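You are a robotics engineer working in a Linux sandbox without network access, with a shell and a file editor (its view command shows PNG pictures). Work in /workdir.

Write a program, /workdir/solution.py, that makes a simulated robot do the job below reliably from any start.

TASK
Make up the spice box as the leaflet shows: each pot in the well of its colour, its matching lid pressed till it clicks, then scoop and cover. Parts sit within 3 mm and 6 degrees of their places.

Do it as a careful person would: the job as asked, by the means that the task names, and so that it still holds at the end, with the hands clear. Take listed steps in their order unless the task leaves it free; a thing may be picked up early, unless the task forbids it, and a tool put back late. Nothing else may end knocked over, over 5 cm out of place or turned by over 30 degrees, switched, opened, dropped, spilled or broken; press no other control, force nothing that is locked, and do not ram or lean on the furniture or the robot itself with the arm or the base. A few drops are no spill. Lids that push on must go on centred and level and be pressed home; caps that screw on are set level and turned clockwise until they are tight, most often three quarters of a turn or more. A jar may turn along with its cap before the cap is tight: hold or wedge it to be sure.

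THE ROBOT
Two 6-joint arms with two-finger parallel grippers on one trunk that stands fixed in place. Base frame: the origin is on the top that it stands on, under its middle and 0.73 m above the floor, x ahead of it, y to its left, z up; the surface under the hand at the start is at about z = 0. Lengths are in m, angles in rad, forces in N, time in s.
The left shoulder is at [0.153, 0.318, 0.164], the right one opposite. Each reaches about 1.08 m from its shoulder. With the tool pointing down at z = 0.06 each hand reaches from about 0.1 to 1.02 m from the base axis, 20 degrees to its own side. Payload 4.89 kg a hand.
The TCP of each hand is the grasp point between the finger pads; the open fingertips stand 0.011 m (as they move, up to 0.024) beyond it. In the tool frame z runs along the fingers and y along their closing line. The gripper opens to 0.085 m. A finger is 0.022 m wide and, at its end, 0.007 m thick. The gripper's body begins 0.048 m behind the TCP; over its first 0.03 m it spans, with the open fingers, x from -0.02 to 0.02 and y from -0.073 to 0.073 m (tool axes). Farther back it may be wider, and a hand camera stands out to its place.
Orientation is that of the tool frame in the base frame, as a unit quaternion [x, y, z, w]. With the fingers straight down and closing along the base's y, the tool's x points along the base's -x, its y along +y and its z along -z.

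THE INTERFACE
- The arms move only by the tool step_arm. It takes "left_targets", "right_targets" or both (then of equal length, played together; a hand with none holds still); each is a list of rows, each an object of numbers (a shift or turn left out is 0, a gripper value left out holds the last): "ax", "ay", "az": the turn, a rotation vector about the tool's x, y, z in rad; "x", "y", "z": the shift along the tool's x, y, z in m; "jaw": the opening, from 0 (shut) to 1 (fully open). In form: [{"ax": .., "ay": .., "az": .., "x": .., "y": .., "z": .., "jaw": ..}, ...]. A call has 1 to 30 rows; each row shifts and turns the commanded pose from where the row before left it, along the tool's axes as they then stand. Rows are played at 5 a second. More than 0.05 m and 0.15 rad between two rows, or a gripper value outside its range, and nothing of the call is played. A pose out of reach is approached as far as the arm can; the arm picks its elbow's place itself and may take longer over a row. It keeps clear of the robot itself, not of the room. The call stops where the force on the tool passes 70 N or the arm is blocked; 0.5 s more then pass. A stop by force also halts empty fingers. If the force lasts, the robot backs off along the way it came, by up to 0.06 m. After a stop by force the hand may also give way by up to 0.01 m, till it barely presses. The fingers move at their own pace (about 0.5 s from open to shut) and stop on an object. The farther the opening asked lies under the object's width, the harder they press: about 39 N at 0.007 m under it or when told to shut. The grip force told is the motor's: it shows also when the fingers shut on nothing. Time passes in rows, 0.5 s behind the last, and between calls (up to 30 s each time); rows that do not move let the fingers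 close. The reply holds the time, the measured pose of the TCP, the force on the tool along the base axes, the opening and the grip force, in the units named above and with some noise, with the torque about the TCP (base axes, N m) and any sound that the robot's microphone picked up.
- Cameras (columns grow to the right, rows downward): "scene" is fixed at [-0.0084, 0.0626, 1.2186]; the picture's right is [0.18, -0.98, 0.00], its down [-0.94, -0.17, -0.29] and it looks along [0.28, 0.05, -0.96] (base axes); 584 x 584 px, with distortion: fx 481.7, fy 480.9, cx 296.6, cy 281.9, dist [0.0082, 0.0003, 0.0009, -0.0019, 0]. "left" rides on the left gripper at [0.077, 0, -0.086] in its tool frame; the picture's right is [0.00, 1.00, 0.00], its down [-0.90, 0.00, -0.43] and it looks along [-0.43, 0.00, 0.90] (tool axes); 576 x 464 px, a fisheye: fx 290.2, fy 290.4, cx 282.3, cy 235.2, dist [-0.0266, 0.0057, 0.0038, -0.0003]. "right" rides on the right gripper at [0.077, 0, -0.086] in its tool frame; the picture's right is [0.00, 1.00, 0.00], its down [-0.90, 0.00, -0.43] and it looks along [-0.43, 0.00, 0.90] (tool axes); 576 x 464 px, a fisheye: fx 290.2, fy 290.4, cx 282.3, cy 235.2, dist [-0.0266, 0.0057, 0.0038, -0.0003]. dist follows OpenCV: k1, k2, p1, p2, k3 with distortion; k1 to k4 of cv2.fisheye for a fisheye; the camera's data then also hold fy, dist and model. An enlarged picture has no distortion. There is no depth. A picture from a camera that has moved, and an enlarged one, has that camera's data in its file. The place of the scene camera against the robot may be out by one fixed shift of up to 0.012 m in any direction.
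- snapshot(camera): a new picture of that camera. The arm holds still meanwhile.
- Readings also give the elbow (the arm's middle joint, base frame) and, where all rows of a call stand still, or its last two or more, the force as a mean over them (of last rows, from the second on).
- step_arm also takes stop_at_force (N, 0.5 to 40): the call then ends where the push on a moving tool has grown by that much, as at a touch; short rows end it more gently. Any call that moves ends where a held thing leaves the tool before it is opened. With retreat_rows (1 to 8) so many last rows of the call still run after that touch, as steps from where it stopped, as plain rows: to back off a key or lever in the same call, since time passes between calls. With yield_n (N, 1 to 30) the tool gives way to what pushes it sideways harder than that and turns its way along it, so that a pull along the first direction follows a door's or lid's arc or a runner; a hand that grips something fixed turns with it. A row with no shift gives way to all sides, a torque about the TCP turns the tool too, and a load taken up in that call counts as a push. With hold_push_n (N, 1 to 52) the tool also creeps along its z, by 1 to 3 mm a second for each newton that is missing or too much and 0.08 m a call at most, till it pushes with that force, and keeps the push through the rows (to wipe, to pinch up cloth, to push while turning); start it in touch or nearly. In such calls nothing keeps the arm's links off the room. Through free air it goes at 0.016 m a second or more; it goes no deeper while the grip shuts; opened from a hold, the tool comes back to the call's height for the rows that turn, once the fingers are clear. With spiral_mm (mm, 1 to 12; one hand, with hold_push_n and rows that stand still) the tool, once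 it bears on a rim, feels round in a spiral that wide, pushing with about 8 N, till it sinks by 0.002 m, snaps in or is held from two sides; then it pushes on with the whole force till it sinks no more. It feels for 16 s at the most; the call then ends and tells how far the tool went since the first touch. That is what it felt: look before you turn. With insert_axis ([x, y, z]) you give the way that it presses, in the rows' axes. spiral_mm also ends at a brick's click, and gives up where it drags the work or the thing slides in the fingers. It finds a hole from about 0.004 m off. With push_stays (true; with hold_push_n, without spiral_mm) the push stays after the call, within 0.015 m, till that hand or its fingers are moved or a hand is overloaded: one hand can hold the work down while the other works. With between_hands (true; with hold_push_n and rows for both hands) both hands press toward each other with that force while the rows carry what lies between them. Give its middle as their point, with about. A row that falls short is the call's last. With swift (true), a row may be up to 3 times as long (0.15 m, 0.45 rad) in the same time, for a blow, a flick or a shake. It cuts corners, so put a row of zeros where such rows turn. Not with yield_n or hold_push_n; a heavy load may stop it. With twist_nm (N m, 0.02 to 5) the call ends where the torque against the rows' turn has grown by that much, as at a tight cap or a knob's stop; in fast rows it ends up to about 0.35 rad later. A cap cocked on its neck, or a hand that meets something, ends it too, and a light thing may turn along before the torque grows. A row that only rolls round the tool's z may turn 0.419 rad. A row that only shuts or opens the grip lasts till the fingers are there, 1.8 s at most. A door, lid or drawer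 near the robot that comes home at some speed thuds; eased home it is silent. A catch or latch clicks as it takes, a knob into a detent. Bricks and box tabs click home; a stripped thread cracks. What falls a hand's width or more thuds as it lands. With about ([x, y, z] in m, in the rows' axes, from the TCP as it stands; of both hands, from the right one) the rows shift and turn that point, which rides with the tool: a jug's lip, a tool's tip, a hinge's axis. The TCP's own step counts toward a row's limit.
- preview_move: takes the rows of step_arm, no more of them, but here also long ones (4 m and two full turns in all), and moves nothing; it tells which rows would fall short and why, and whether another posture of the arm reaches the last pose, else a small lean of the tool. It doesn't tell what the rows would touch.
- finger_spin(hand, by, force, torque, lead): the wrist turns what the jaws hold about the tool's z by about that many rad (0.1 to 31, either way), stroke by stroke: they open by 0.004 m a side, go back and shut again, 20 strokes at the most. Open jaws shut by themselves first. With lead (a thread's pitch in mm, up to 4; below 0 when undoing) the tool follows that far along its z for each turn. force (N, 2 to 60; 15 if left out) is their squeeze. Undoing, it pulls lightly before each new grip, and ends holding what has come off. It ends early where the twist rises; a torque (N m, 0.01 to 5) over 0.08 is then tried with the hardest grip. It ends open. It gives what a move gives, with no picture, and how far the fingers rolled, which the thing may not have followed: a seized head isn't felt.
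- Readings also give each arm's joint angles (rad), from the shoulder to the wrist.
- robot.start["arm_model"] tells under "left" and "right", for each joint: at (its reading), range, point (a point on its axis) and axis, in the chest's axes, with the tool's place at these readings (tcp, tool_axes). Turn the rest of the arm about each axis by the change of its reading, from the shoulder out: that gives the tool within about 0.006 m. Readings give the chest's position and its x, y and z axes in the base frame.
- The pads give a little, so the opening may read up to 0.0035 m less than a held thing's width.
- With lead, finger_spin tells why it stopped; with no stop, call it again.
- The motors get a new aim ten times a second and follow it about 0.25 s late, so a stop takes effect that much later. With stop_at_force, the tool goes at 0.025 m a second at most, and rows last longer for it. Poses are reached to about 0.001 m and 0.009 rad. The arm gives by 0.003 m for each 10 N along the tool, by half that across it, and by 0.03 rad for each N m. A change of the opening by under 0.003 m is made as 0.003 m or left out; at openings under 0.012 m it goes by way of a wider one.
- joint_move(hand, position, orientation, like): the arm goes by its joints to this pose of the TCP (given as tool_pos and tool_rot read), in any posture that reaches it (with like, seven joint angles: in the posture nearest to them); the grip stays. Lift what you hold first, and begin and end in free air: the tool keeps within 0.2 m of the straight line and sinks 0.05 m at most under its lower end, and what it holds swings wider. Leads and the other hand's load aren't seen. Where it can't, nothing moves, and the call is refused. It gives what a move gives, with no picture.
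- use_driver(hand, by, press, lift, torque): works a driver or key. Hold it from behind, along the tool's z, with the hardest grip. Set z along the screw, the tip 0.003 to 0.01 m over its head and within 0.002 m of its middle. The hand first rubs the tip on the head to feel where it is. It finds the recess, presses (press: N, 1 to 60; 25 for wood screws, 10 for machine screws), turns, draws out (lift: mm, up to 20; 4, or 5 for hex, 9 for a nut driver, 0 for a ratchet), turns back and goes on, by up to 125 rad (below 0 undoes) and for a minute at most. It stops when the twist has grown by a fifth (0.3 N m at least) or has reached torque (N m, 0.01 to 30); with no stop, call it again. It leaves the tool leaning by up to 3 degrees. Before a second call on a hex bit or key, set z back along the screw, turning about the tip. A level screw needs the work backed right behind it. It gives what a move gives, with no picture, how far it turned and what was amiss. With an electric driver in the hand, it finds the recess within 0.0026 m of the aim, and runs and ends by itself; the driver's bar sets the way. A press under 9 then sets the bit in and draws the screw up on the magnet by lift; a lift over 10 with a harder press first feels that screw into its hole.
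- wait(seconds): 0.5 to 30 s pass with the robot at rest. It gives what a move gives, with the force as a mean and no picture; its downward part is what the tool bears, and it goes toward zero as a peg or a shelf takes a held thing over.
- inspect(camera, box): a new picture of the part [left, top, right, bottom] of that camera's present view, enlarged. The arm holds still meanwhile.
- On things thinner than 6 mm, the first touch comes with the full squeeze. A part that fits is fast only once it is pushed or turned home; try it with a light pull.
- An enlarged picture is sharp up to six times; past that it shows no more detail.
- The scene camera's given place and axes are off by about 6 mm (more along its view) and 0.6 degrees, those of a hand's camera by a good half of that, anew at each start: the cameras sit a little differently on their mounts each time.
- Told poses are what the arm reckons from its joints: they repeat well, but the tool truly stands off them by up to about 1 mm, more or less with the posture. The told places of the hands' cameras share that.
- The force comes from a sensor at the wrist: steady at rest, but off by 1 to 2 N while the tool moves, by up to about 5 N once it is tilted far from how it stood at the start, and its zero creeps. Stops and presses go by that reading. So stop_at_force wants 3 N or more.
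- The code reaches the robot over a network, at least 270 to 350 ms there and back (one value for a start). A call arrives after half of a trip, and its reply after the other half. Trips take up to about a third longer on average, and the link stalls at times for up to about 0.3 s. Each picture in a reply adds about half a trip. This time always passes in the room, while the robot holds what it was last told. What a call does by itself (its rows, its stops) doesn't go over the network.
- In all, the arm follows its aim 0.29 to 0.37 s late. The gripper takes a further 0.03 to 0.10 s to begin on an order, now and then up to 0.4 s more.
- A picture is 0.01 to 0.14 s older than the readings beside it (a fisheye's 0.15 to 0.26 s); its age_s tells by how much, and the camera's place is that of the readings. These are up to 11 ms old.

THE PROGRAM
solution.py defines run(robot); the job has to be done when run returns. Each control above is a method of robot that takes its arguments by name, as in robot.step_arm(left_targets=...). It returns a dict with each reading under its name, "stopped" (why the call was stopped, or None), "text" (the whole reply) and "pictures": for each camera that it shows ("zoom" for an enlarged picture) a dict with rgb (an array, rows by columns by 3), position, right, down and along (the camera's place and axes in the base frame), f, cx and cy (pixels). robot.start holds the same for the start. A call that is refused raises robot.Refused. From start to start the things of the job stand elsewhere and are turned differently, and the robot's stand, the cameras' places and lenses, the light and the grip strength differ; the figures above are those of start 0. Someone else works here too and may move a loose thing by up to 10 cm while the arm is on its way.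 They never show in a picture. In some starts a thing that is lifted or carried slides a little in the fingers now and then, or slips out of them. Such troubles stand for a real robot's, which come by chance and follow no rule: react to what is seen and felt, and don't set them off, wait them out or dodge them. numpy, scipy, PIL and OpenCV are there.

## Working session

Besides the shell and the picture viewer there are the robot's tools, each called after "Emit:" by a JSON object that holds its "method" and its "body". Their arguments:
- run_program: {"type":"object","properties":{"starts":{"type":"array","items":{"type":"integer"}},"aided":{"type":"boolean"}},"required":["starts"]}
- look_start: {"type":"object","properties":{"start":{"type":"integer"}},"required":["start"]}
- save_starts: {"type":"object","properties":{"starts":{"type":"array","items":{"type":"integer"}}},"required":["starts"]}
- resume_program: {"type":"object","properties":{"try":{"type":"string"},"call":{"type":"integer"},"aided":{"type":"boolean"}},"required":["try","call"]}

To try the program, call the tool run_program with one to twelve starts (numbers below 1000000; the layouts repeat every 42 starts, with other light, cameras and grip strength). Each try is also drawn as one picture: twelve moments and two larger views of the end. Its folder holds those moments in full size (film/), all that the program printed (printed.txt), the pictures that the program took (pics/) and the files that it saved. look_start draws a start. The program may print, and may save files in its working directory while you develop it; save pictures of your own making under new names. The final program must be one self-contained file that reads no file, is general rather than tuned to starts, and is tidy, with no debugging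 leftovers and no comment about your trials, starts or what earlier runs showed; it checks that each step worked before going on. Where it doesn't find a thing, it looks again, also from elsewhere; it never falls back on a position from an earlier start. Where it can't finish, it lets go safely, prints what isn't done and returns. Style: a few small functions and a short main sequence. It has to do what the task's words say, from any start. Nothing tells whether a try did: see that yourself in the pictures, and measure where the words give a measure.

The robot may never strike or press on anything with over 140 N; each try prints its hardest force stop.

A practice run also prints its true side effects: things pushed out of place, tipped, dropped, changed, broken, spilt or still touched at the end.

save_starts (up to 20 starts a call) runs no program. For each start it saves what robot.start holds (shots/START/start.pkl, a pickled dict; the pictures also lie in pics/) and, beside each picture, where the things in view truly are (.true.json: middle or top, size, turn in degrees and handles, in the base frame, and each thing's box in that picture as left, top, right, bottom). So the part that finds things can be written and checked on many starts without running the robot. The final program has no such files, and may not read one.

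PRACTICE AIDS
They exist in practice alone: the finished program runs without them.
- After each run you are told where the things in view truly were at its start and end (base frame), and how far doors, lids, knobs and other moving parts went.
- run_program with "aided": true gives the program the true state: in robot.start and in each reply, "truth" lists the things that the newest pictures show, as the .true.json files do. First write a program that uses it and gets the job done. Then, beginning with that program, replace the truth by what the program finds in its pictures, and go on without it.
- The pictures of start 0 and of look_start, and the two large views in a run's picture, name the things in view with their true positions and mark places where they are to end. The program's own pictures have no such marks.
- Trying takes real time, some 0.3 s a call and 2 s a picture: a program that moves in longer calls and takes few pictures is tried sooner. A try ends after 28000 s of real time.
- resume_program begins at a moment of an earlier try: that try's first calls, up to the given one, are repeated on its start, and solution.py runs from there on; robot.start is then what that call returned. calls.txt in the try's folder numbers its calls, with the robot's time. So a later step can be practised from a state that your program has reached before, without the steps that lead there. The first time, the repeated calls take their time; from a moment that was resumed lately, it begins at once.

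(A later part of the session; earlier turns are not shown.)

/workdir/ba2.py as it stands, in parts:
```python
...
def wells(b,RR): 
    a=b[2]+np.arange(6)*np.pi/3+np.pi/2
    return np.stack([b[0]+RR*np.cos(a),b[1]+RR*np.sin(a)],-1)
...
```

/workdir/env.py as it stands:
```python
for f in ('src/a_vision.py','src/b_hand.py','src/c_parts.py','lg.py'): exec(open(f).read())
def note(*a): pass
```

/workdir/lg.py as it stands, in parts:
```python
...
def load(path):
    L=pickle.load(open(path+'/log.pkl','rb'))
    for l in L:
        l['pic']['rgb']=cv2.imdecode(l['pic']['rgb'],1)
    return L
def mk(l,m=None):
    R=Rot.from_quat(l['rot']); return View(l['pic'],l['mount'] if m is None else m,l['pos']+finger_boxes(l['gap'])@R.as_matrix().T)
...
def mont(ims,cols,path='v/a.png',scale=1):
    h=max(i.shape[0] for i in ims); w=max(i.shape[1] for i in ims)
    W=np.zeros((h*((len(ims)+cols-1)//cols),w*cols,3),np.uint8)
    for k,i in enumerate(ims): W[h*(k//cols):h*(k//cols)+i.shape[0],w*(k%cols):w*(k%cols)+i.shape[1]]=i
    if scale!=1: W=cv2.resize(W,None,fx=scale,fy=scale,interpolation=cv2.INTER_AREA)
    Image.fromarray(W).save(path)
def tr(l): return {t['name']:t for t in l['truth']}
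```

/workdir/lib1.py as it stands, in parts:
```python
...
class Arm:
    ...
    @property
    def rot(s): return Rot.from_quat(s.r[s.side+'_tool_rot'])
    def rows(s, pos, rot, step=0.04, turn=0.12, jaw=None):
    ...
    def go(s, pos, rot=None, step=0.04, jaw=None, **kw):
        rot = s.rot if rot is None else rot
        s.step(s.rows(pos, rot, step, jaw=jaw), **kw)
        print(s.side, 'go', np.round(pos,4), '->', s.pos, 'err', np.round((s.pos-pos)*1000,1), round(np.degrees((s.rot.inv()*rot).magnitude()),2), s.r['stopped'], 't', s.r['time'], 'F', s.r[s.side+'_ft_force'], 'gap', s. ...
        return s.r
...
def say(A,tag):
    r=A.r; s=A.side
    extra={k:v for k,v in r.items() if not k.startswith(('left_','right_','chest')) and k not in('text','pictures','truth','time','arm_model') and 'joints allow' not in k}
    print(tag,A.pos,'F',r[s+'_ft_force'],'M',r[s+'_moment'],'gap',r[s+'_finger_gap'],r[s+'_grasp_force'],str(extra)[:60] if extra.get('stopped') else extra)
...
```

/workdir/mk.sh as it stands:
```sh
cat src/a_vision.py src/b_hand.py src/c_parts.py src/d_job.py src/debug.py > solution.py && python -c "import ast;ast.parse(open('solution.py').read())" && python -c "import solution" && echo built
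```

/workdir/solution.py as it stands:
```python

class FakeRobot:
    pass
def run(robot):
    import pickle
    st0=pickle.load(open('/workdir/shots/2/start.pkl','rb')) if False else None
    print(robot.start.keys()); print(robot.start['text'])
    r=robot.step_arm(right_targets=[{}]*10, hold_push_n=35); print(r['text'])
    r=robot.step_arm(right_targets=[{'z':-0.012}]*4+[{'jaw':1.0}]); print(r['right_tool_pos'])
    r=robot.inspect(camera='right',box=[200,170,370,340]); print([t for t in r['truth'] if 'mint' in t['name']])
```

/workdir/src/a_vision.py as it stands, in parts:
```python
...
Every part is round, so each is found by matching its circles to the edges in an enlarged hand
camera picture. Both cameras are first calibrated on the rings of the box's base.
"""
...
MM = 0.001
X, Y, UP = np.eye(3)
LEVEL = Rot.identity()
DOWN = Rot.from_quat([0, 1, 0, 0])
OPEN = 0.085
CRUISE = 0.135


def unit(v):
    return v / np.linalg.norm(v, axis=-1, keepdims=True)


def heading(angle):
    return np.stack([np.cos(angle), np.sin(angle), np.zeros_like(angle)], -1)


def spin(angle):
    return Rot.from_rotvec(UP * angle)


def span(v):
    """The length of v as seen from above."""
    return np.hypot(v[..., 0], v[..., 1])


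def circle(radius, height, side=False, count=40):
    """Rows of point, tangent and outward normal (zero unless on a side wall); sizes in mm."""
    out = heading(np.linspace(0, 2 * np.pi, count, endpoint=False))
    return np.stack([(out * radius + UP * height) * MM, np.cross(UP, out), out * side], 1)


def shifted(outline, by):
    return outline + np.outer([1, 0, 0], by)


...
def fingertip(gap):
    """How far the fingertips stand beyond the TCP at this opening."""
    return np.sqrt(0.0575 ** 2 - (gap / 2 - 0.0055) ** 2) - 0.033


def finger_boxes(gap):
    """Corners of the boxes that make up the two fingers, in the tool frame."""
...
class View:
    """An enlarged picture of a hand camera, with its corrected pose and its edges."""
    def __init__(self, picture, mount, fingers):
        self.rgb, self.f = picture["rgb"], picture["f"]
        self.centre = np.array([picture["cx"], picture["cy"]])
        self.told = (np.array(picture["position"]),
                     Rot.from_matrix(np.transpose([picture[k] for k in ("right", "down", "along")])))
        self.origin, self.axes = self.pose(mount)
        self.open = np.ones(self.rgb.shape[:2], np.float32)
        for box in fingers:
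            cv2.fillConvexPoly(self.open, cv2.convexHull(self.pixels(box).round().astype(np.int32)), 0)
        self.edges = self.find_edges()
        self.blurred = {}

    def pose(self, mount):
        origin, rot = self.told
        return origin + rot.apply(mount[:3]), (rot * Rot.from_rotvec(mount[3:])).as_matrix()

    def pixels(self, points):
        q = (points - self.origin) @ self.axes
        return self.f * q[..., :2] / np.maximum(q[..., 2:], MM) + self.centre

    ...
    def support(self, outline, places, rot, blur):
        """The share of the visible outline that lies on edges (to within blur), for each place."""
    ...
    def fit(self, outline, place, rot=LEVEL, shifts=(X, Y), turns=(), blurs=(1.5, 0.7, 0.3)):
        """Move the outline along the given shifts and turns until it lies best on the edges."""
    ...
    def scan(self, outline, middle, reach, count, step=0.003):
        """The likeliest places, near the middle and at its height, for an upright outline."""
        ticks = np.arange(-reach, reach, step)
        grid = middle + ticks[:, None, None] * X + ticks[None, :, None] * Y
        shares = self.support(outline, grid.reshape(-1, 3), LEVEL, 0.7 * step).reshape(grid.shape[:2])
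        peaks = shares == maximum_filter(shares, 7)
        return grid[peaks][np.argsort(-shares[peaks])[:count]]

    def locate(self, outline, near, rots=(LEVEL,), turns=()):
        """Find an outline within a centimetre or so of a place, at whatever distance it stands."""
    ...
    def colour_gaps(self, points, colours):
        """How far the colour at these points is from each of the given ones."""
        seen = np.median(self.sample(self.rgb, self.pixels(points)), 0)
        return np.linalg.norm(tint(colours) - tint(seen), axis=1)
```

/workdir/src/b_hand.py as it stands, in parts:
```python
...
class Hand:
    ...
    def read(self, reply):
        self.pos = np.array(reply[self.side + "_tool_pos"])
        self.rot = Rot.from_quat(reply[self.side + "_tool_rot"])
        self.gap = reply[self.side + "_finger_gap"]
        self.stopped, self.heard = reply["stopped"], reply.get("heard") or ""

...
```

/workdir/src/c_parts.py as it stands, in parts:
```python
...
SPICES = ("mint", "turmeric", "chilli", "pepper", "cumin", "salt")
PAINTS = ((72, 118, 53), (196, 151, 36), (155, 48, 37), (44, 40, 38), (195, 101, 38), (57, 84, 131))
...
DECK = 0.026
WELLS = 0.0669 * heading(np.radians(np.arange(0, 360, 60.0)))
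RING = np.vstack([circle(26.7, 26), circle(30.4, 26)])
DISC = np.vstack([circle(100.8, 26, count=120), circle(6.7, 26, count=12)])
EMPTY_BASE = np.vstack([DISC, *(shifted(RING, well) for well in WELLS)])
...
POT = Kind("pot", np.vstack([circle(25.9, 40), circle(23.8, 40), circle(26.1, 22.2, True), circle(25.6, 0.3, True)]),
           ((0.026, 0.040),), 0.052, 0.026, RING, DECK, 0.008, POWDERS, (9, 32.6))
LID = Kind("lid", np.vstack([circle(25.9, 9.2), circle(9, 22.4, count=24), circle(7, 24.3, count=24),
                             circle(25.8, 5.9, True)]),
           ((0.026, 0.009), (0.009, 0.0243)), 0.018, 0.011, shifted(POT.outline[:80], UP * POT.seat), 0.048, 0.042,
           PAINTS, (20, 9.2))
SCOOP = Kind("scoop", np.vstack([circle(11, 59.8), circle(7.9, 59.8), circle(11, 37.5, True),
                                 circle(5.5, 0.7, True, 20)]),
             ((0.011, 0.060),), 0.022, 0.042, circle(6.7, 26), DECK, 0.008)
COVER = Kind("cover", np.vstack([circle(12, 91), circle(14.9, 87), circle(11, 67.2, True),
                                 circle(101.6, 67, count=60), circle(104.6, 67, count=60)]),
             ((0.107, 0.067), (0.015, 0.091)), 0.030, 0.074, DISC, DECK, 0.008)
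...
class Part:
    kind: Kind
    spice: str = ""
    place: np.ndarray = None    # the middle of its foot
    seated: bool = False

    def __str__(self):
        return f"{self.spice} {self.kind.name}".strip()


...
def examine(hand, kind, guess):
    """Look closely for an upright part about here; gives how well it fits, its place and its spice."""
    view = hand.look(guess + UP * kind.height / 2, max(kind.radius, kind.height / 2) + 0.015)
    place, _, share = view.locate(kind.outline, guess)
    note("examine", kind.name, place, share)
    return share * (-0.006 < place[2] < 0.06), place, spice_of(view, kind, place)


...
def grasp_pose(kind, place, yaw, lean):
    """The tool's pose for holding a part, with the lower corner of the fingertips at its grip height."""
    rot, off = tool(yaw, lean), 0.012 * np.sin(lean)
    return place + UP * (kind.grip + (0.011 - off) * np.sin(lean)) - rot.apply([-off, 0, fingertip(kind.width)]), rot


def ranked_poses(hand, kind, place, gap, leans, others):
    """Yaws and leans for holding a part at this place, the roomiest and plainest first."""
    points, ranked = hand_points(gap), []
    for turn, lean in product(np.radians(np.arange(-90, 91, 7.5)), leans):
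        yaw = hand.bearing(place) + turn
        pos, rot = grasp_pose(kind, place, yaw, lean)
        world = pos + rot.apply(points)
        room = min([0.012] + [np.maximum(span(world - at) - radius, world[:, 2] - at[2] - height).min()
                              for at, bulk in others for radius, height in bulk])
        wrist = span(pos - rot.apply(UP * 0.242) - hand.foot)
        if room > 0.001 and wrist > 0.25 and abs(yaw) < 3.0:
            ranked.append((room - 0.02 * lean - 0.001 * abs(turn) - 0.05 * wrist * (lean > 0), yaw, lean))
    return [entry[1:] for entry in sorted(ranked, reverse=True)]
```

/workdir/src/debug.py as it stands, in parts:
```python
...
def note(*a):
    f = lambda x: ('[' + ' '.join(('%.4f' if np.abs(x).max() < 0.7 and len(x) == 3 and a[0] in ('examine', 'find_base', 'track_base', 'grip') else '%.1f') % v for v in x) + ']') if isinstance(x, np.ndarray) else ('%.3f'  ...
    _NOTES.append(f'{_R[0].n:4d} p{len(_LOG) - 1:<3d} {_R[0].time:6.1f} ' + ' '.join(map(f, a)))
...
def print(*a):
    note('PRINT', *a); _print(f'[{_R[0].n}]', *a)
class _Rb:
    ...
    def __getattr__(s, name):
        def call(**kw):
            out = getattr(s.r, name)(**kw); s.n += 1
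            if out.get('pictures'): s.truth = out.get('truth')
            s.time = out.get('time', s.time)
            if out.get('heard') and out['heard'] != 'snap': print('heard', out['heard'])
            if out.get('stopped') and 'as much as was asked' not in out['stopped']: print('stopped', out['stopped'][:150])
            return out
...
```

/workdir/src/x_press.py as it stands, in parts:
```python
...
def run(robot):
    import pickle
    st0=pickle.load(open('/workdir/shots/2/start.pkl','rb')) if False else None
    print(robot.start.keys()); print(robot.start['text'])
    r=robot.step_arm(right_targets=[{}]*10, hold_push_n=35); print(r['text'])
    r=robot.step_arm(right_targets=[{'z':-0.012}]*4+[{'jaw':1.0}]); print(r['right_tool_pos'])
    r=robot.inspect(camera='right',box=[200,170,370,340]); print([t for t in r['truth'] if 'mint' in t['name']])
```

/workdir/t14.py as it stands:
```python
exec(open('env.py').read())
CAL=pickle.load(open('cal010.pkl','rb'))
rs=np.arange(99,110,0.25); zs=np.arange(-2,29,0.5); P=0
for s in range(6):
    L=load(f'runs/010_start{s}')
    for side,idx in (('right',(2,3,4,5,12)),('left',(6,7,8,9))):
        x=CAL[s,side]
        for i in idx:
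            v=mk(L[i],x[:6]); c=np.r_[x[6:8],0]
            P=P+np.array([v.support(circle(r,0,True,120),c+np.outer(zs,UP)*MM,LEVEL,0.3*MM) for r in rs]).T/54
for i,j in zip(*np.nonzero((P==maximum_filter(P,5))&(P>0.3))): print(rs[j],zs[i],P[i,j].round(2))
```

```bash
cd /workdir; sed -i 's/P>0.3/P>0.08/' t14.py; sed -i 's/circle(r,0,True,120)/circle(r,0,False,120)/' t14.py; python t14.py; cat > t15.py <<'EOF'
exec(open('env.py').read())
L=load('runs/010_start3'); CAL=pickle.load(open('cal010.pkl','rb'))
o=[]
for i in (2,12):
    v=mk(L[i],CAL[3,'right'][:6]); c=np.r_[CAL[3,'right'][6:8],0]; u=v.pixels(c).astype(int)
    o.append(cv2.resize(v.rgb[max(u[1]-140,0):u[1]+100,u[0]-140:u[0]+140],None,fx=3,fy=3,interpolation=cv2.INTER_CUBIC))
mont(o,2)
EOF
python t15.py
```

```text
103.5 -2.0 0.15
106.25 -1.0 0.21
99.75 0.0 0.15
100.5 4.5 0.15
106.75 6.5 0.33
101.25 9.0 0.17
101.75 16.5 0.24
105.0 17.5 0.41
100.75 26.0 0.74
103.75 28.0 0.13
```

View /workdir/v/a.png

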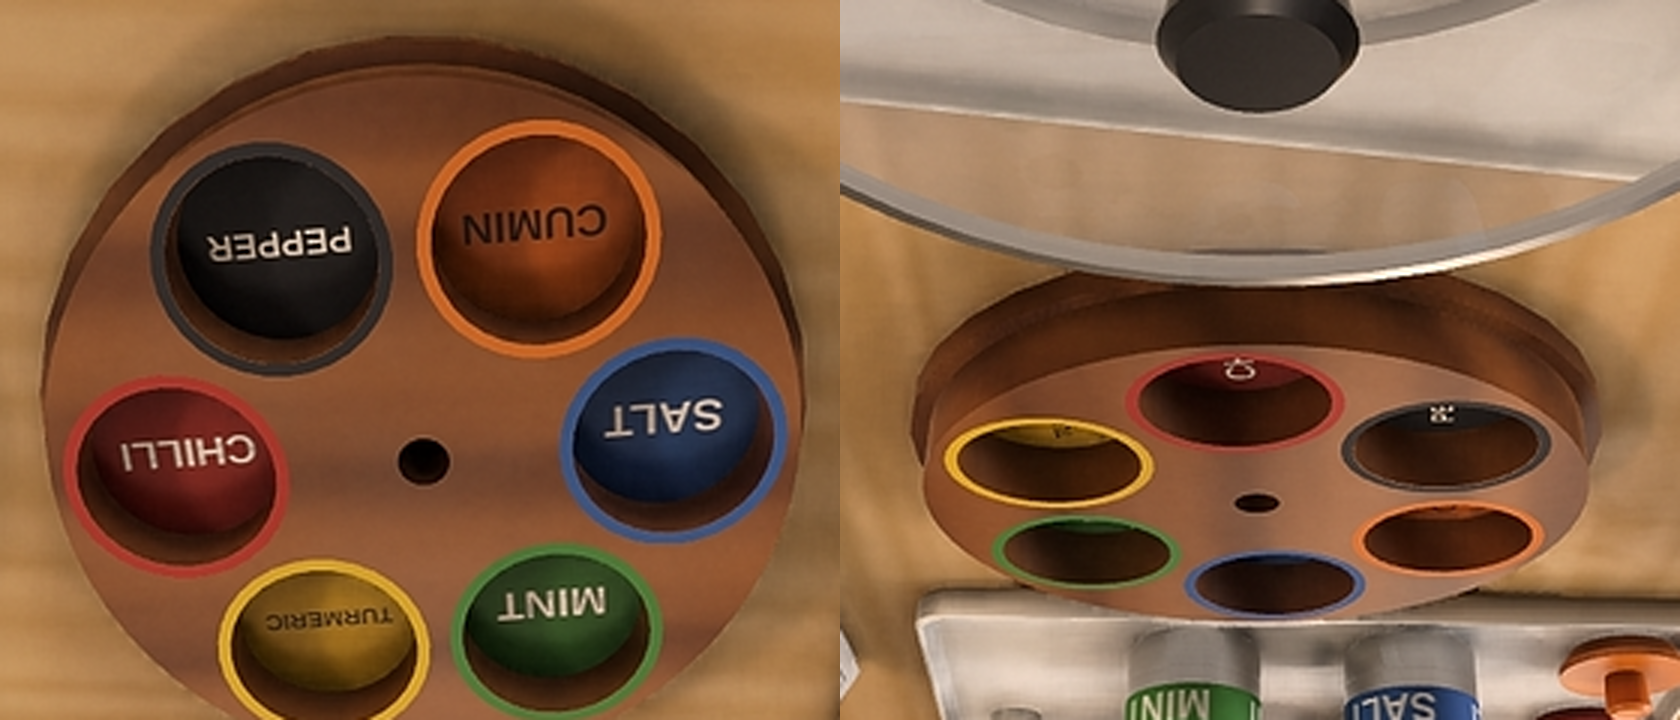

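```bash
cd /workdir; cat > t16.py <<'EOF'
exec(open('env.py').read())
D2=np.vstack([circle(100.8,26,count=120),circle(106.8,8,count=120)])
for run in ('013_start1','014_start7','014_start9'):
    L=load('runs/'+run)
    for l in L:
        if l['name']=='insert' and l['held']=='cover':
            v=mk(l); g=l['place']*[1,1,0]; T=tr(l)['spice box base']['centre']
            for ol in (DISC,D2):
                p,_,s=v.fit(ol,g,blurs=(1,0.5,0.25)); print(run,((p-g)*1e3).round(1),((p-T)*1e3).round(1)[:2],round(s,2),end=' | ')
            print()
EOF
python t16.py
```

```text
013_start1 [-0.4  0.2  0. ] [-1.1 -0.2] 0.46 | 013_start1 [-0.2  0.3  0. ] [-1. -0.] 0.47 | 
014_start7 [-0.   0.5  0. ] [-0.3  0.5] 0.42 | 014_start7 [0.1 0.7 0. ] [-0.2  0.7] 0.44 | 
014_start9 [-2.8 -2.7  0. ] [-2.4 -2.8] 0.4 | 014_start9 [-0.3 -0.4  0. ] [ 0.1 -0.5] 0.38 | 
014_start9 [-0.3 -0.4  0. ] [ 0.4 -0.7] 0.3 | 014_start9 [-0.2 -0.3  0. ] [ 0.6 -0.6] 0.39 | 
014_start9 [-0.6 -0.4  0. ] [-0.1 -0.4] 0.3 | 014_start9 [-0.5 -0.4  0. ] [ 0.  -0.4] 0.4 | 
014_start9 [-2.7 -2.7  0. ] [-2.3 -2.6] 0.4 | 014_start9 [-0.3 -0.4  0. ] [ 0.2 -0.3] 0.39 | 
```

```bash
cd /workdir; cat > src/b_hand.py <<'EOF'


class Trouble(Exception):
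    """A step did not work and has to be tried afresh."""


def tool(yaw, lean=0.0):
    """Fingers down and the camera looking along yaw; lean tips the wrist over that way."""
    return Rot.from_euler("yz", [lean, yaw]) * DOWN


def row(start, start_rot, end, end_rot):
    values = [*start_rot.inv().apply(end - start), *(start_rot.inv() * end_rot).as_rotvec()]
    return dict(zip(("x", "y", "z", "ax", "ay", "az"), map(float, values)))


def pose_numbers(pos, rot):
    return np.r_[pos, (rot * DOWN.inv()).as_euler("xyz")]


class Hand:
    """One arm with its gripper and camera."""

    def __init__(self, robot, side):
        self.robot, self.side = robot, side
        self.foot = np.array(robot.start["arm_model"][side]["point"][0]) * [1, 1, 0]
        self.heard = ""
        self.read(robot.start)
        self.aim = self.rot
        self.held, self.offset, self.tilt, self.lean = None, np.zeros(3), LEVEL, 0.0
        self.mount = np.zeros(6)
        self.lens = robot.start["pictures"][side]
        self.lens_at = self.rot.inv().apply(self.lens["position"] - self.pos)
        self.lens_axes = self.rot.inv().apply([self.lens[k] for k in ("right", "down", "along")])

    def read(self, reply):
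        self.pos = np.array(reply[self.side + "_tool_pos"])
        self.rot = Rot.from_quat(reply[self.side + "_tool_rot"])
        self.gap, self.stopped = reply[self.side + "_finger_gap"], reply["stopped"]
        self.heard += reply.get("heard") or ""

    def play(self, rows, **options):
        for first in range(0, len(rows), 30):
            self.read(self.robot.step_arm(**{self.side + "_targets": rows[first:first + 30]}, **options))
            if self.stopped:
                break
        if (self.aim.inv() * self.rot).magnitude() > 0.025:
            self.aim = self.rot
        if self.held and self.gap < self.held.kind.width - 0.006:
            lost, self.held = self.held, None
            lost.place = self.carried() * [1, 1, 0]
            raise Trouble(f"the {lost} has left the fingers")

    def carried(self):
        """Where the foot of the held part is."""
        return self.pos + self.rot.apply(self.offset)

    def bearing(self, place):
        return np.arctan2(place[1] - self.foot[1], place[0] - self.foot[0])

    def wrist(self, pos, rot):
        """Where the wrist would be, seen from above and from the arm's foot."""
        return (pos - rot.apply(UP * 0.242) - self.foot) * [1, 1, 0]

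    def rows_between(self, start, end, count):
        """Rows that ease from pose to pose, never the back way round, with the wrist clear of the foot."""
        shares = (1 - np.cos(np.linspace(0, np.pi, count + 1))) / 2
        poses = [start]
        for share in shares[1:-1]:
            state = (1 - share) * pose_numbers(*start) + share * pose_numbers(*end)
            rot = Rot.from_euler("xyz", state[3:]) * DOWN
            wrist = self.wrist(state[:3], rot)
            poses.append((state[:3] + unit(wrist) * max(NEAREST - span(wrist), 0), rot))
        return [row(*a, *b) for a, b in zip(poses, [*poses[1:], end])]

    def can_follow(self, poses):
        poses = [(self.pos, self.aim), *poses]
        rows = [r for a, b in zip(poses, poses[1:]) for r in self.rows_between(a, b, 10)]
        return "fall short" not in self.robot.preview_move(**{self.side + "_targets": rows})["text"]

    def move(self, pos, rot=None, gap=None):
        """Go to a pose through free air, starting and ending gently."""
        rot = self.aim if rot is None else rot
        change = pose_numbers(pos, rot) - pose_numbers(self.pos, self.aim)
        pace = 0.018 if self.held else 0.026
        count = int(max(np.linalg.norm(change[:3]) / pace, np.linalg.norm(change[3:]) / 0.085)) + 2
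        rows = self.rows_between((self.pos, self.aim), (pos, rot), count)
        if gap is not None:
            rows[0]["jaw"] = gap / OPEN
        self.aim = rot
        self.play(rows)
        if not self.stopped and 0.004 < np.linalg.norm(self.pos - pos) < 0.03:
            self.play([row(self.pos, rot, pos, rot)])
        if self.stopped or np.linalg.norm(self.pos - pos) > 0.008:
            raise Trouble(f"the {self.side} hand did not get through")

    def rise(self, height=CRUISE):
        if self.pos[2] < height - 0.005:
            self.move(np.r_[self.pos[:2], height])

    def rest(self):
        home = self.foot + [0.31, 0, 0.26]
        if np.linalg.norm(self.pos - home) > 0.01:
            self.rise(CRUISE + 0.03)
            self.move(home, tool(0), OPEN)

    def settle(self, target, point=(0, 0, 0)):
        """Nudge the tool until a point that rides with it stands at the target."""
        for _ in range(4):
            error = target - self.pos - self.rot.apply(point)
            if np.linalg.norm(error * [1, 1, 0.3]) < 0.35 * MM:
                break
            self.play([row(np.zeros(3), self.aim, 0.8 * error, self.aim)])

    def feel(self, shift, step=0.002, force=4.0):
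        """Move straight and slowly; True if the way was free, False if something was touched."""
        count = int(np.linalg.norm(shift) / step) + 1
        self.play([row(np.zeros(3), self.aim, shift / count, self.aim)] * count, stop_at_force=force)
        return not self.stopped

    def jaw(self, gap):
        self.play([{"jaw": float(np.clip(gap / OPEN, 0, 1))}])

    def let_go(self):
        width, self.held = self.held.kind.width, None
        self.jaw(width + 0.010)
        self.rise(max(CRUISE, self.pos[2] + 0.04))

    def facing(self, place, distance, rot):
        """Where the TCP must be for the camera to look at a place from this far off."""
        return place - rot.apply(self.lens_axes[2] * distance + self.lens_at)

    def look(self, place, radius, at_held=False):
        """An enlarged picture of what lies within the radius of a place."""
        ray = self.lens_axes @ (self.rot.inv().apply(place - self.pos) - self.lens_at)
        off_axis = np.arctan2(np.hypot(*ray[:2]), ray[2])
        middle = self.lens["f"] * off_axis * unit(ray[:2] + 1e-9) + [self.lens["cx"], self.lens["cy"]]
        half = min(self.lens["f"] * np.arctan(radius / np.linalg.norm(ray)), 190)
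        middle = np.clip(middle, half, np.array(self.lens["rgb"].shape[1::-1]) - half)
        box = [int(v) for v in (*(middle - half), *(middle + half))]
        picture = self.robot.inspect(camera=self.side, box=box)["pictures"]["zoom"]
        hidden = list(self.pos + finger_boxes(self.gap) @ self.rot.as_matrix().T)
        if self.held and self.held.kind is not COVER and not at_held:
            hidden.append(self.carried() + self.held.kind.outline[:, 0])
        return View(picture, self.mount, hidden)

    def overlook(self, spot, yaw=0.0):
        """A wide picture from high over a spot."""
        out = (spot + 0.02 * heading(yaw) - self.foot) * [1, 1, 0]
        self.rise()
        self.move(self.foot + unit(out) * max(span(out), 0.28) + UP * 0.28, tool(yaw), OPEN)
        return self.look(spot, 0.25)
EOF
python - <<'EOF'
s=open('src/a_vision.py').read()
s=s.replace("OPEN = 0.085\nCRUISE = 0.135\n","OPEN = 0.085        # the gripper's widest opening\nCRUISE = 0.135      # height of the TCP at which empty fingers clear every part\nNEAREST = 0.25      # how close a wrist can come to its arm's foot\n")
open('src/a_vision.py','w').write(s)
s=open('src/c_parts.py').read()
s=s.replace("DISC = np.vstack([circle(100.8, 26, count=120), circle(6.7, 26, count=12)])","DISC = np.vstack([circle(100.8, 26, count=120), circle(106.8, 8, count=60), circle(6.7, 26, count=12)])")
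s=s.replace("wrist = span(pos - rot.apply(UP * 0.242) - hand.foot)","wrist = span(hand.wrist(pos, rot))").replace("wrist > 0.25","wrist > NEAREST")
s=s.replace("    seated: bool = False\n","    seated: bool = False\n    done: bool = False\n")
open('src/c_parts.py','w').write(s)
EOF
cat > src/d_job.py <<'EOF'


# Spots ahead of the robot and to either side that are looked over when something has to be found.
SPOTS = np.array([[0.34, 0.0, 0], [0.32, 0.28, 0], [0.32, -0.32, 0]])


class Job:
    """What is known of the box and its parts, and the steps that put them together."""

    def __init__(self, robot):
        self.hands = [Hand(robot, "right"), Hand(robot, "left")]
        self.parts = [Part(kind, spice) for kind in (POT, LID) for spice in SPICES] + [Part(SCOOP), Part(COVER)]
        self.base, self.turn, self.wells = None, LEVEL, {"": np.zeros(3)}

    def seat(self, part):
        return self.base + self.turn.apply(self.wells[part.spice]) + UP * part.kind.seat

    def obstacles(self, but):
        found = [(self.seat(p) if p.seated else p.place, p.kind.bulk) for p in self.parts
                 if p is not but and p.place is not None]
        return [*found, (self.base, ((0.107, DECK),))]

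    def hand_for(self, place):
        """The nearer hand, with the other one out of its way."""
        hand, other = sorted(self.hands, key=lambda h: span(h.foot - place))
        other.rest()
        return hand

    def find_base(self):
        for spot in SPOTS:
            view = self.hand_for(spot).overlook(spot)
            place, turn, share = match_base(view, EMPTY_BASE, spot, np.radians(np.arange(0, 60, 3)))
            note("find_base", place, share)
            if share > 0.45:
                self.base, self.turn = place, turn
                return
        raise Trouble("the base is not to be seen")

    def calibrate(self, hand):
        """Work out how the camera sits on the hand from four views of the wells, and name the wells."""
        self.hand_for(hand.foot)
        sights, gaps = [], 0
        for turn, lean, distance in ((-0.9, 0, 0.3), (-1.55, 0, 0.2), (-0.1, 0.45, 0.2), (1.45, 0, 0.2)):
            rot = tool(hand.bearing(self.base) - turn * np.sign(hand.foot[1]), lean)
            hand.move(hand.facing(self.base + UP * DECK, distance, rot), rot, OPEN)
            view = hand.look(self.base + UP * DECK, 0.12)
            rings = find_rings(view, self.base, self.turn)
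            gaps += np.array([view.colour_gaps(at + circle(28.5, 0)[:, 0], PAINTS) for at in rings])
            sights.append((view, rings))
        hand.mount, self.base, self.turn = solve_mount(sights, self.base, self.turn)
        self.wells.update({SPICES[j]: WELLS[i] for i, j in zip(*linear_sum_assignment(gaps))})

    def prepare(self):
        self.find_base()
        for hand in self.hands:
            self.calibrate(hand)
        for spot in SPOTS[:0:-1]:
            self.survey(spot)

    def track_base(self, hand):
        """Check where the base stands now, with what is in it."""
        tops = {spice: RING for spice in SPICES}
        tops.update({p.spice: shifted(p.kind.outline[:-40], UP * p.kind.seat) for p in self.parts if p.seated})
        outline = np.vstack([DISC, *(shifted(top, self.wells[spice]) for spice, top in tops.items())])
        place, turn, share = hand.look(self.base + UP * DECK, 0.13).fit(outline, self.base, self.turn, turns=(15 * UP,))
        note("track_base", place - self.base, share)
        moved = share < 0.3
        if moved:
            hand.rise(0.25)
            yaws = self.turn.as_rotvec()[2] + np.radians(np.arange(-30, 30, 3))
            place, turn, share = match_base(hand.look(self.base, 0.25), outline, self.base, yaws)
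        if share >= 0.3:
            self.base, self.turn = place, turn
        if moved:
            raise Trouble("the base is not where it was")

    def survey(self, spot, yaw=0.0, floors=(0.004,)):
        """Note every part that stands upright around this spot."""
        hand = self.hand_for(spot)
        view = hand.overlook(spot, yaw)
        finds = [(*examine(hand, kind, guess), kind)
                 for kind, count in ((POT, 10), (LID, 10), (SCOOP, 2), (COVER, 1))
                 for guess in likely_places(view, kind, spot, floors, count)]
        taken = []
        for share, place, spice, kind in sorted(finds, key=lambda find: -find[0]):
            part = next(p for p in self.parts if p.kind is kind and p.spice == spice)
            if share > 0.6 and all(p is not part and span(p.place - place) > 0.02 for p in taken):
                part.place = place
                taken.append(part)

    def search(self, part):
        """Look for a part where it last was, then everywhere, then from another side."""
        last = [] if part.place is None else [part.place * [1, 1, 0]]
        part.place = None
        for yaw, spot in product((0.0, 0.7), [*last, *SPOTS]):
            self.survey(spot, -yaw * np.sign(spot[1]), (0.002, 0.024, 0.044))
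            if part.place is not None:
                return
        raise Trouble(f"the {part} is not to be seen")

    def choose_pose(self, hand, part, place, gap, leans):
        for yaw, lean in ranked_poses(hand, part.kind, place, gap, leans, self.obstacles(part))[:12]:
            pos, rot = grasp_pose(part.kind, place, yaw, lean)
            if hand.can_follow([(np.r_[pos[:2], CRUISE + 0.02], rot), (pos, rot)]):
                note("pose", str(part), np.degrees([yaw, lean]))
                return yaw, lean
        raise Trouble(f"there is no room to hold the {part}")

    def pick(self, part):
        """Come down on a part in two stages, looking at it before each, and grip it."""
        kind, opening = part.kind, part.kind.width + 0.016
        hand = self.hand_for(part.place)
        hand.rise()
        yaw, lean = self.choose_pose(hand, part, part.place, opening, np.radians([0, 10, 15, 20, 25, 30, 35]))
        pos, rot = grasp_pose(kind, part.place, yaw, lean)
        hand.move(np.r_[pos[:2], max(CRUISE, pos[2] + 0.05)], rot, OPEN)
        for above, step in ((kind.height - kind.grip + 0.008, 0.005), (0.0, 0.002)):
            share, place, spice = examine(hand, kind, part.place)
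            if share < 0.6 or spice != part.spice:
                raise Trouble(f"the {part} is not where it was")
            part.place = place
            pos, rot = grasp_pose(kind, place, yaw, lean)
            hand.move(np.r_[pos[:2], hand.pos[2]], gap=opening)
            hand.feel(pos + UP * above - hand.pos, step)
            if hand.pos[2] > pos[2] + above + 0.003:
                raise Trouble(f"something is in the way of the {part}")
        hand.jaw(kind.width - 0.012)
        note("grip", hand.gap, hand.pos - pos)
        if abs(hand.gap - kind.width) > 0.004:
            hand.jaw(opening)
            raise Trouble(f"the {part} did not come between the fingers")
        hand.held, hand.lean = part, lean
        hand.offset, hand.tilt = hand.rot.inv().apply(part.place - hand.pos), hand.rot.inv()
        return hand

    def carry(self, hand, goal, rot):
        """Lift the held part just over what stands in the way and bring its foot over the goal."""
        track, reach = np.linspace(hand.carried(), goal, 30), hand.held.kind.radius + 0.03
        height = 0.016 + max([0.048] + [at[2] + top for at, bulk in self.obstacles(hand.held)
                                        for radius, top in bulk if span(track - at).min() < radius + reach])
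        hand.rise(hand.pos[2] + height - hand.carried()[2])
        hand.move(np.r_[goal[:2], height] - rot.apply(hand.offset), rot)

    def put_back(self, hand):
        """Set the held part down where it was taken."""
        self.carry(hand, hand.held.place, tool(hand.bearing(hand.held.place), hand.lean))
        hand.feel(-UP * (hand.carried()[2] + 0.01), 0.003)
        hand.let_go()

    def find_mouth(self, hand, part):
        """The middle of the opening that takes the part, brought down to the table."""
        self.track_base(hand)
        guess = self.seat(part) * [1, 1, 0]
        view = hand.look(guess + UP * part.kind.brim, part.kind.radius + 0.015)
        mouth, _, share = view.fit(part.kind.mouth, guess, blurs=(1, 0.5, 0.25))
        note("mouth", (mouth - guess) * 1e3, share)
        if share < 0.25 or span(mouth - guess) > 0.003:
            raise Trouble(f"the place for the {part} is not clear")
        return mouth

    def insert(self, hand, part):
        """Bring the held part over its seat, line it up by eye and lower it until it rests."""
        kind = part.kind
        yaw, lean = self.choose_pose(hand, part, self.seat(part), kind.width + 0.010, [hand.lean])
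        self.carry(hand, self.seat(part) + 0.045 * heading(yaw) * (kind is not COVER), tool(yaw, lean))
        mouth = self.find_mouth(hand, part)
        rot = measure_held(hand)
        if rot is None:
            self.put_back(hand)
            raise Trouble(f"the {part} sat badly in the fingers")
        above = mouth + UP * (kind.brim + 0.005)
        hand.move(np.r_[mouth[:2], hand.carried()[2]] - rot.apply(hand.offset), rot)
        hand.heard = ""
        if hand.feel(above - hand.carried(), 0.004):
            hand.settle(above, hand.offset)
            hand.feel(-UP * (above[2] - kind.seat + 0.005), 0.0015, 5)
        note("seated", bool(hand.stopped), (hand.carried() - mouth - UP * kind.seat) * 1e3, hand.heard)
        if hand.carried()[2] > kind.seat + 0.0035 and not clicked(hand):
            raise Trouble(f"the {part} did not go in")
        part.place, part.seated = hand.carried(), True
        hand.let_go()

    def check_seated(self, hand, part):
        share, place, spice = examine(hand, part.kind, self.seat(part))
        part.seated = share > 0.5 and spice == part.spice and np.linalg.norm(place - self.seat(part)) < 0.004
        if not part.seated:
            raise Trouble(f"the {part} does not sit in its place")
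        part.place = place

    def install(self, part, again):
        """Take up the work on a part wherever it stands, and finish it."""
        hand = next((h for h in self.hands if h.held), None)
        if part.seated:
            hand = self.hand_for(part.place)
            hand.overlook(part.place)
        else:
            if hand is None and (again or part.place is None):
                self.search(part)
            hand = hand or self.pick(part)
            self.insert(hand, part)
        self.check_seated(hand, part)
        if part.kind is LID:
            press(hand, part)
        part.done = True

    def withdraw(self):
        """Put back whatever is still held and take both hands away."""
        for hand in sorted(self.hands, key=lambda h: h.held is None):
            if hand.held:
                persist(lambda again: hand.held and self.put_back(hand), 2)
            persist(lambda again: hand.held or hand.rest(), 2)


def persist(step, tries):
    """Repeat a step until it goes through; False if it never does."""
    for count in range(tries):
        try:
            step(count > 0)
            return True
        except Trouble as trouble:
            print(f"{trouble}")
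    return False


def run(robot):
    job = Job(robot)
    if persist(lambda again: job.prepare(), 3):
        for part in job.parts:
            note("==", str(part))
            if not persist(lambda again: job.install(part, again), 5):
                break
    job.withdraw()
    undone = [str(part) for part in job.parts if not part.done]
    print("Not done: " + ", ".join(undone) if undone else "The spice box is made up.")
EOF
cat >> src/c_parts.py <<'EOF'


def likely_places(view, kind, spot, floors, count):
    """Where a wide picture suggests parts of this kind, standing at any of these heights."""
    fits = [view.fit(kind.outline, guess, blurs=(1.5, 0.7))
            for floor in floors for guess in view.scan(kind.outline, spot + UP * floor, 0.27, count)]
    places = []
    for place, _, share in sorted(fits, key=lambda fit: -fit[2]):
        if share > 0.36 and all(span(place - other) > 0.02 for other in places):
            places.append(place)
    return places[:count]


def match_base(view, outline, middle, yaws):
    """Search a picture for the base; gives its place, its turn and how well it fits."""
    places = view.scan(DISC, middle, 0.22, 5, 0.004)
    shares = np.array([view.support(outline, places, spin(yaw), 0.003) for yaw in yaws])
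    i, j = np.unravel_index(shares.argmax(), shares.shape)
    return view.fit(outline, places[j], spin(yaws[i]), turns=(15 * UP,), blurs=(4, 2, 1))


def find_rings(view, base, turn):
    """The middles of the six rings of the empty base, as this picture has them."""
    place, rot, share = view.fit(EMPTY_BASE, base, turn, (X, Y, unit(view.origin - base)),
                                 (15 * UP, 10 * X, 10 * Y), (5, 2.5, 1, 0.5))
    note("rings", share)
    if share < 0.55:
        raise Trouble("the base is not where it was")
    return rot.apply(UP * DECK) + [view.fit(RING, place + rot.apply(well), rot, blurs=(0.7, 0.3))[0] for well in WELLS]


def solve_mount(sights, base, turn):
    """The camera's offset and the base's place and turn that make all views of the rings agree."""
    def misses(x):
        rings, across = np.r_[x[6:8], DECK] + spin(x[8]).apply(WELLS), []
        for view, seen in sights:
            origin, axes = view.pose(x[:6])
            across.append(np.cross((rings - origin) @ axes, unit((seen - view.origin) @ view.axes)))
        return np.r_[np.ravel(across) / (0.2 * MM), x[:6] / 0.015]

    best = least_squares(misses, np.r_[np.zeros(6), base[:2], turn.as_rotvec()[2]], loss="soft_l1", x_scale=MM)
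    note("calibrate", best.x * 1e3, np.median(np.abs(best.fun)))
    if np.median(np.abs(best.fun)) > 2:
        raise Trouble("the views of the base do not agree")
    return best.x[:6], np.r_[best.x[6:8], 0], spin(best.x[8])


def measure_held(hand):
    """See how the part sits in the fingers; gives the tool's orientation that holds it level, or None."""
    kind, place = hand.held.kind, hand.carried()
    size = max(kind.radius, kind.height / 2)
    view = hand.look(place + UP * kind.height * 0.6, size + 0.012, at_held=True)
    rots = [hand.rot * Rot.from_rotvec(Y * tilt) * hand.tilt for tilt in (0, -0.1, 0.1, -0.2, 0.2, -0.3, 0.3)]
    seen, rot, share = view.locate(kind.outline, place, rots, (X / size, Y / size))
    note("held", (seen - place) * 1e3, np.degrees(rot.apply(UP)[:2]), share)
    if share < 0.55:
        return None
    hand.offset, hand.tilt = hand.rot.inv().apply(seen - hand.pos), hand.rot.inv() * rot
    return Rot.from_rotvec(np.cross(rot.apply(UP), UP)) * hand.rot


def clicked(hand):
    return "snap" in hand.heard or "click" in hand.heard


def press(hand, lid):
    """Press on the knob with shut fingers until the lid has clicked."""
    above = np.r_[lid.place[:2], LID.seat + LID.height + fingertip(0) + 0.008]
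    hand.move(np.r_[above[:2], CRUISE], tool(hand.bearing(above)), 0.0)
    hand.feel(above - hand.pos, 0.005)
    hand.settle(above)
    hand.feel(-UP * 0.012)
    for force in (35, 50):
        hand.play([{}] * 10, hold_push_n=force)
        note("press", force, hand.heard, (hand.pos - above + UP * 0.008) * 1e3)
        if clicked(hand):
            break
    hand.rise()
    if not clicked(hand):
        raise Trouble(f"the {lid} did not click")
EOF
sh mk.sh
```

```text
built
```

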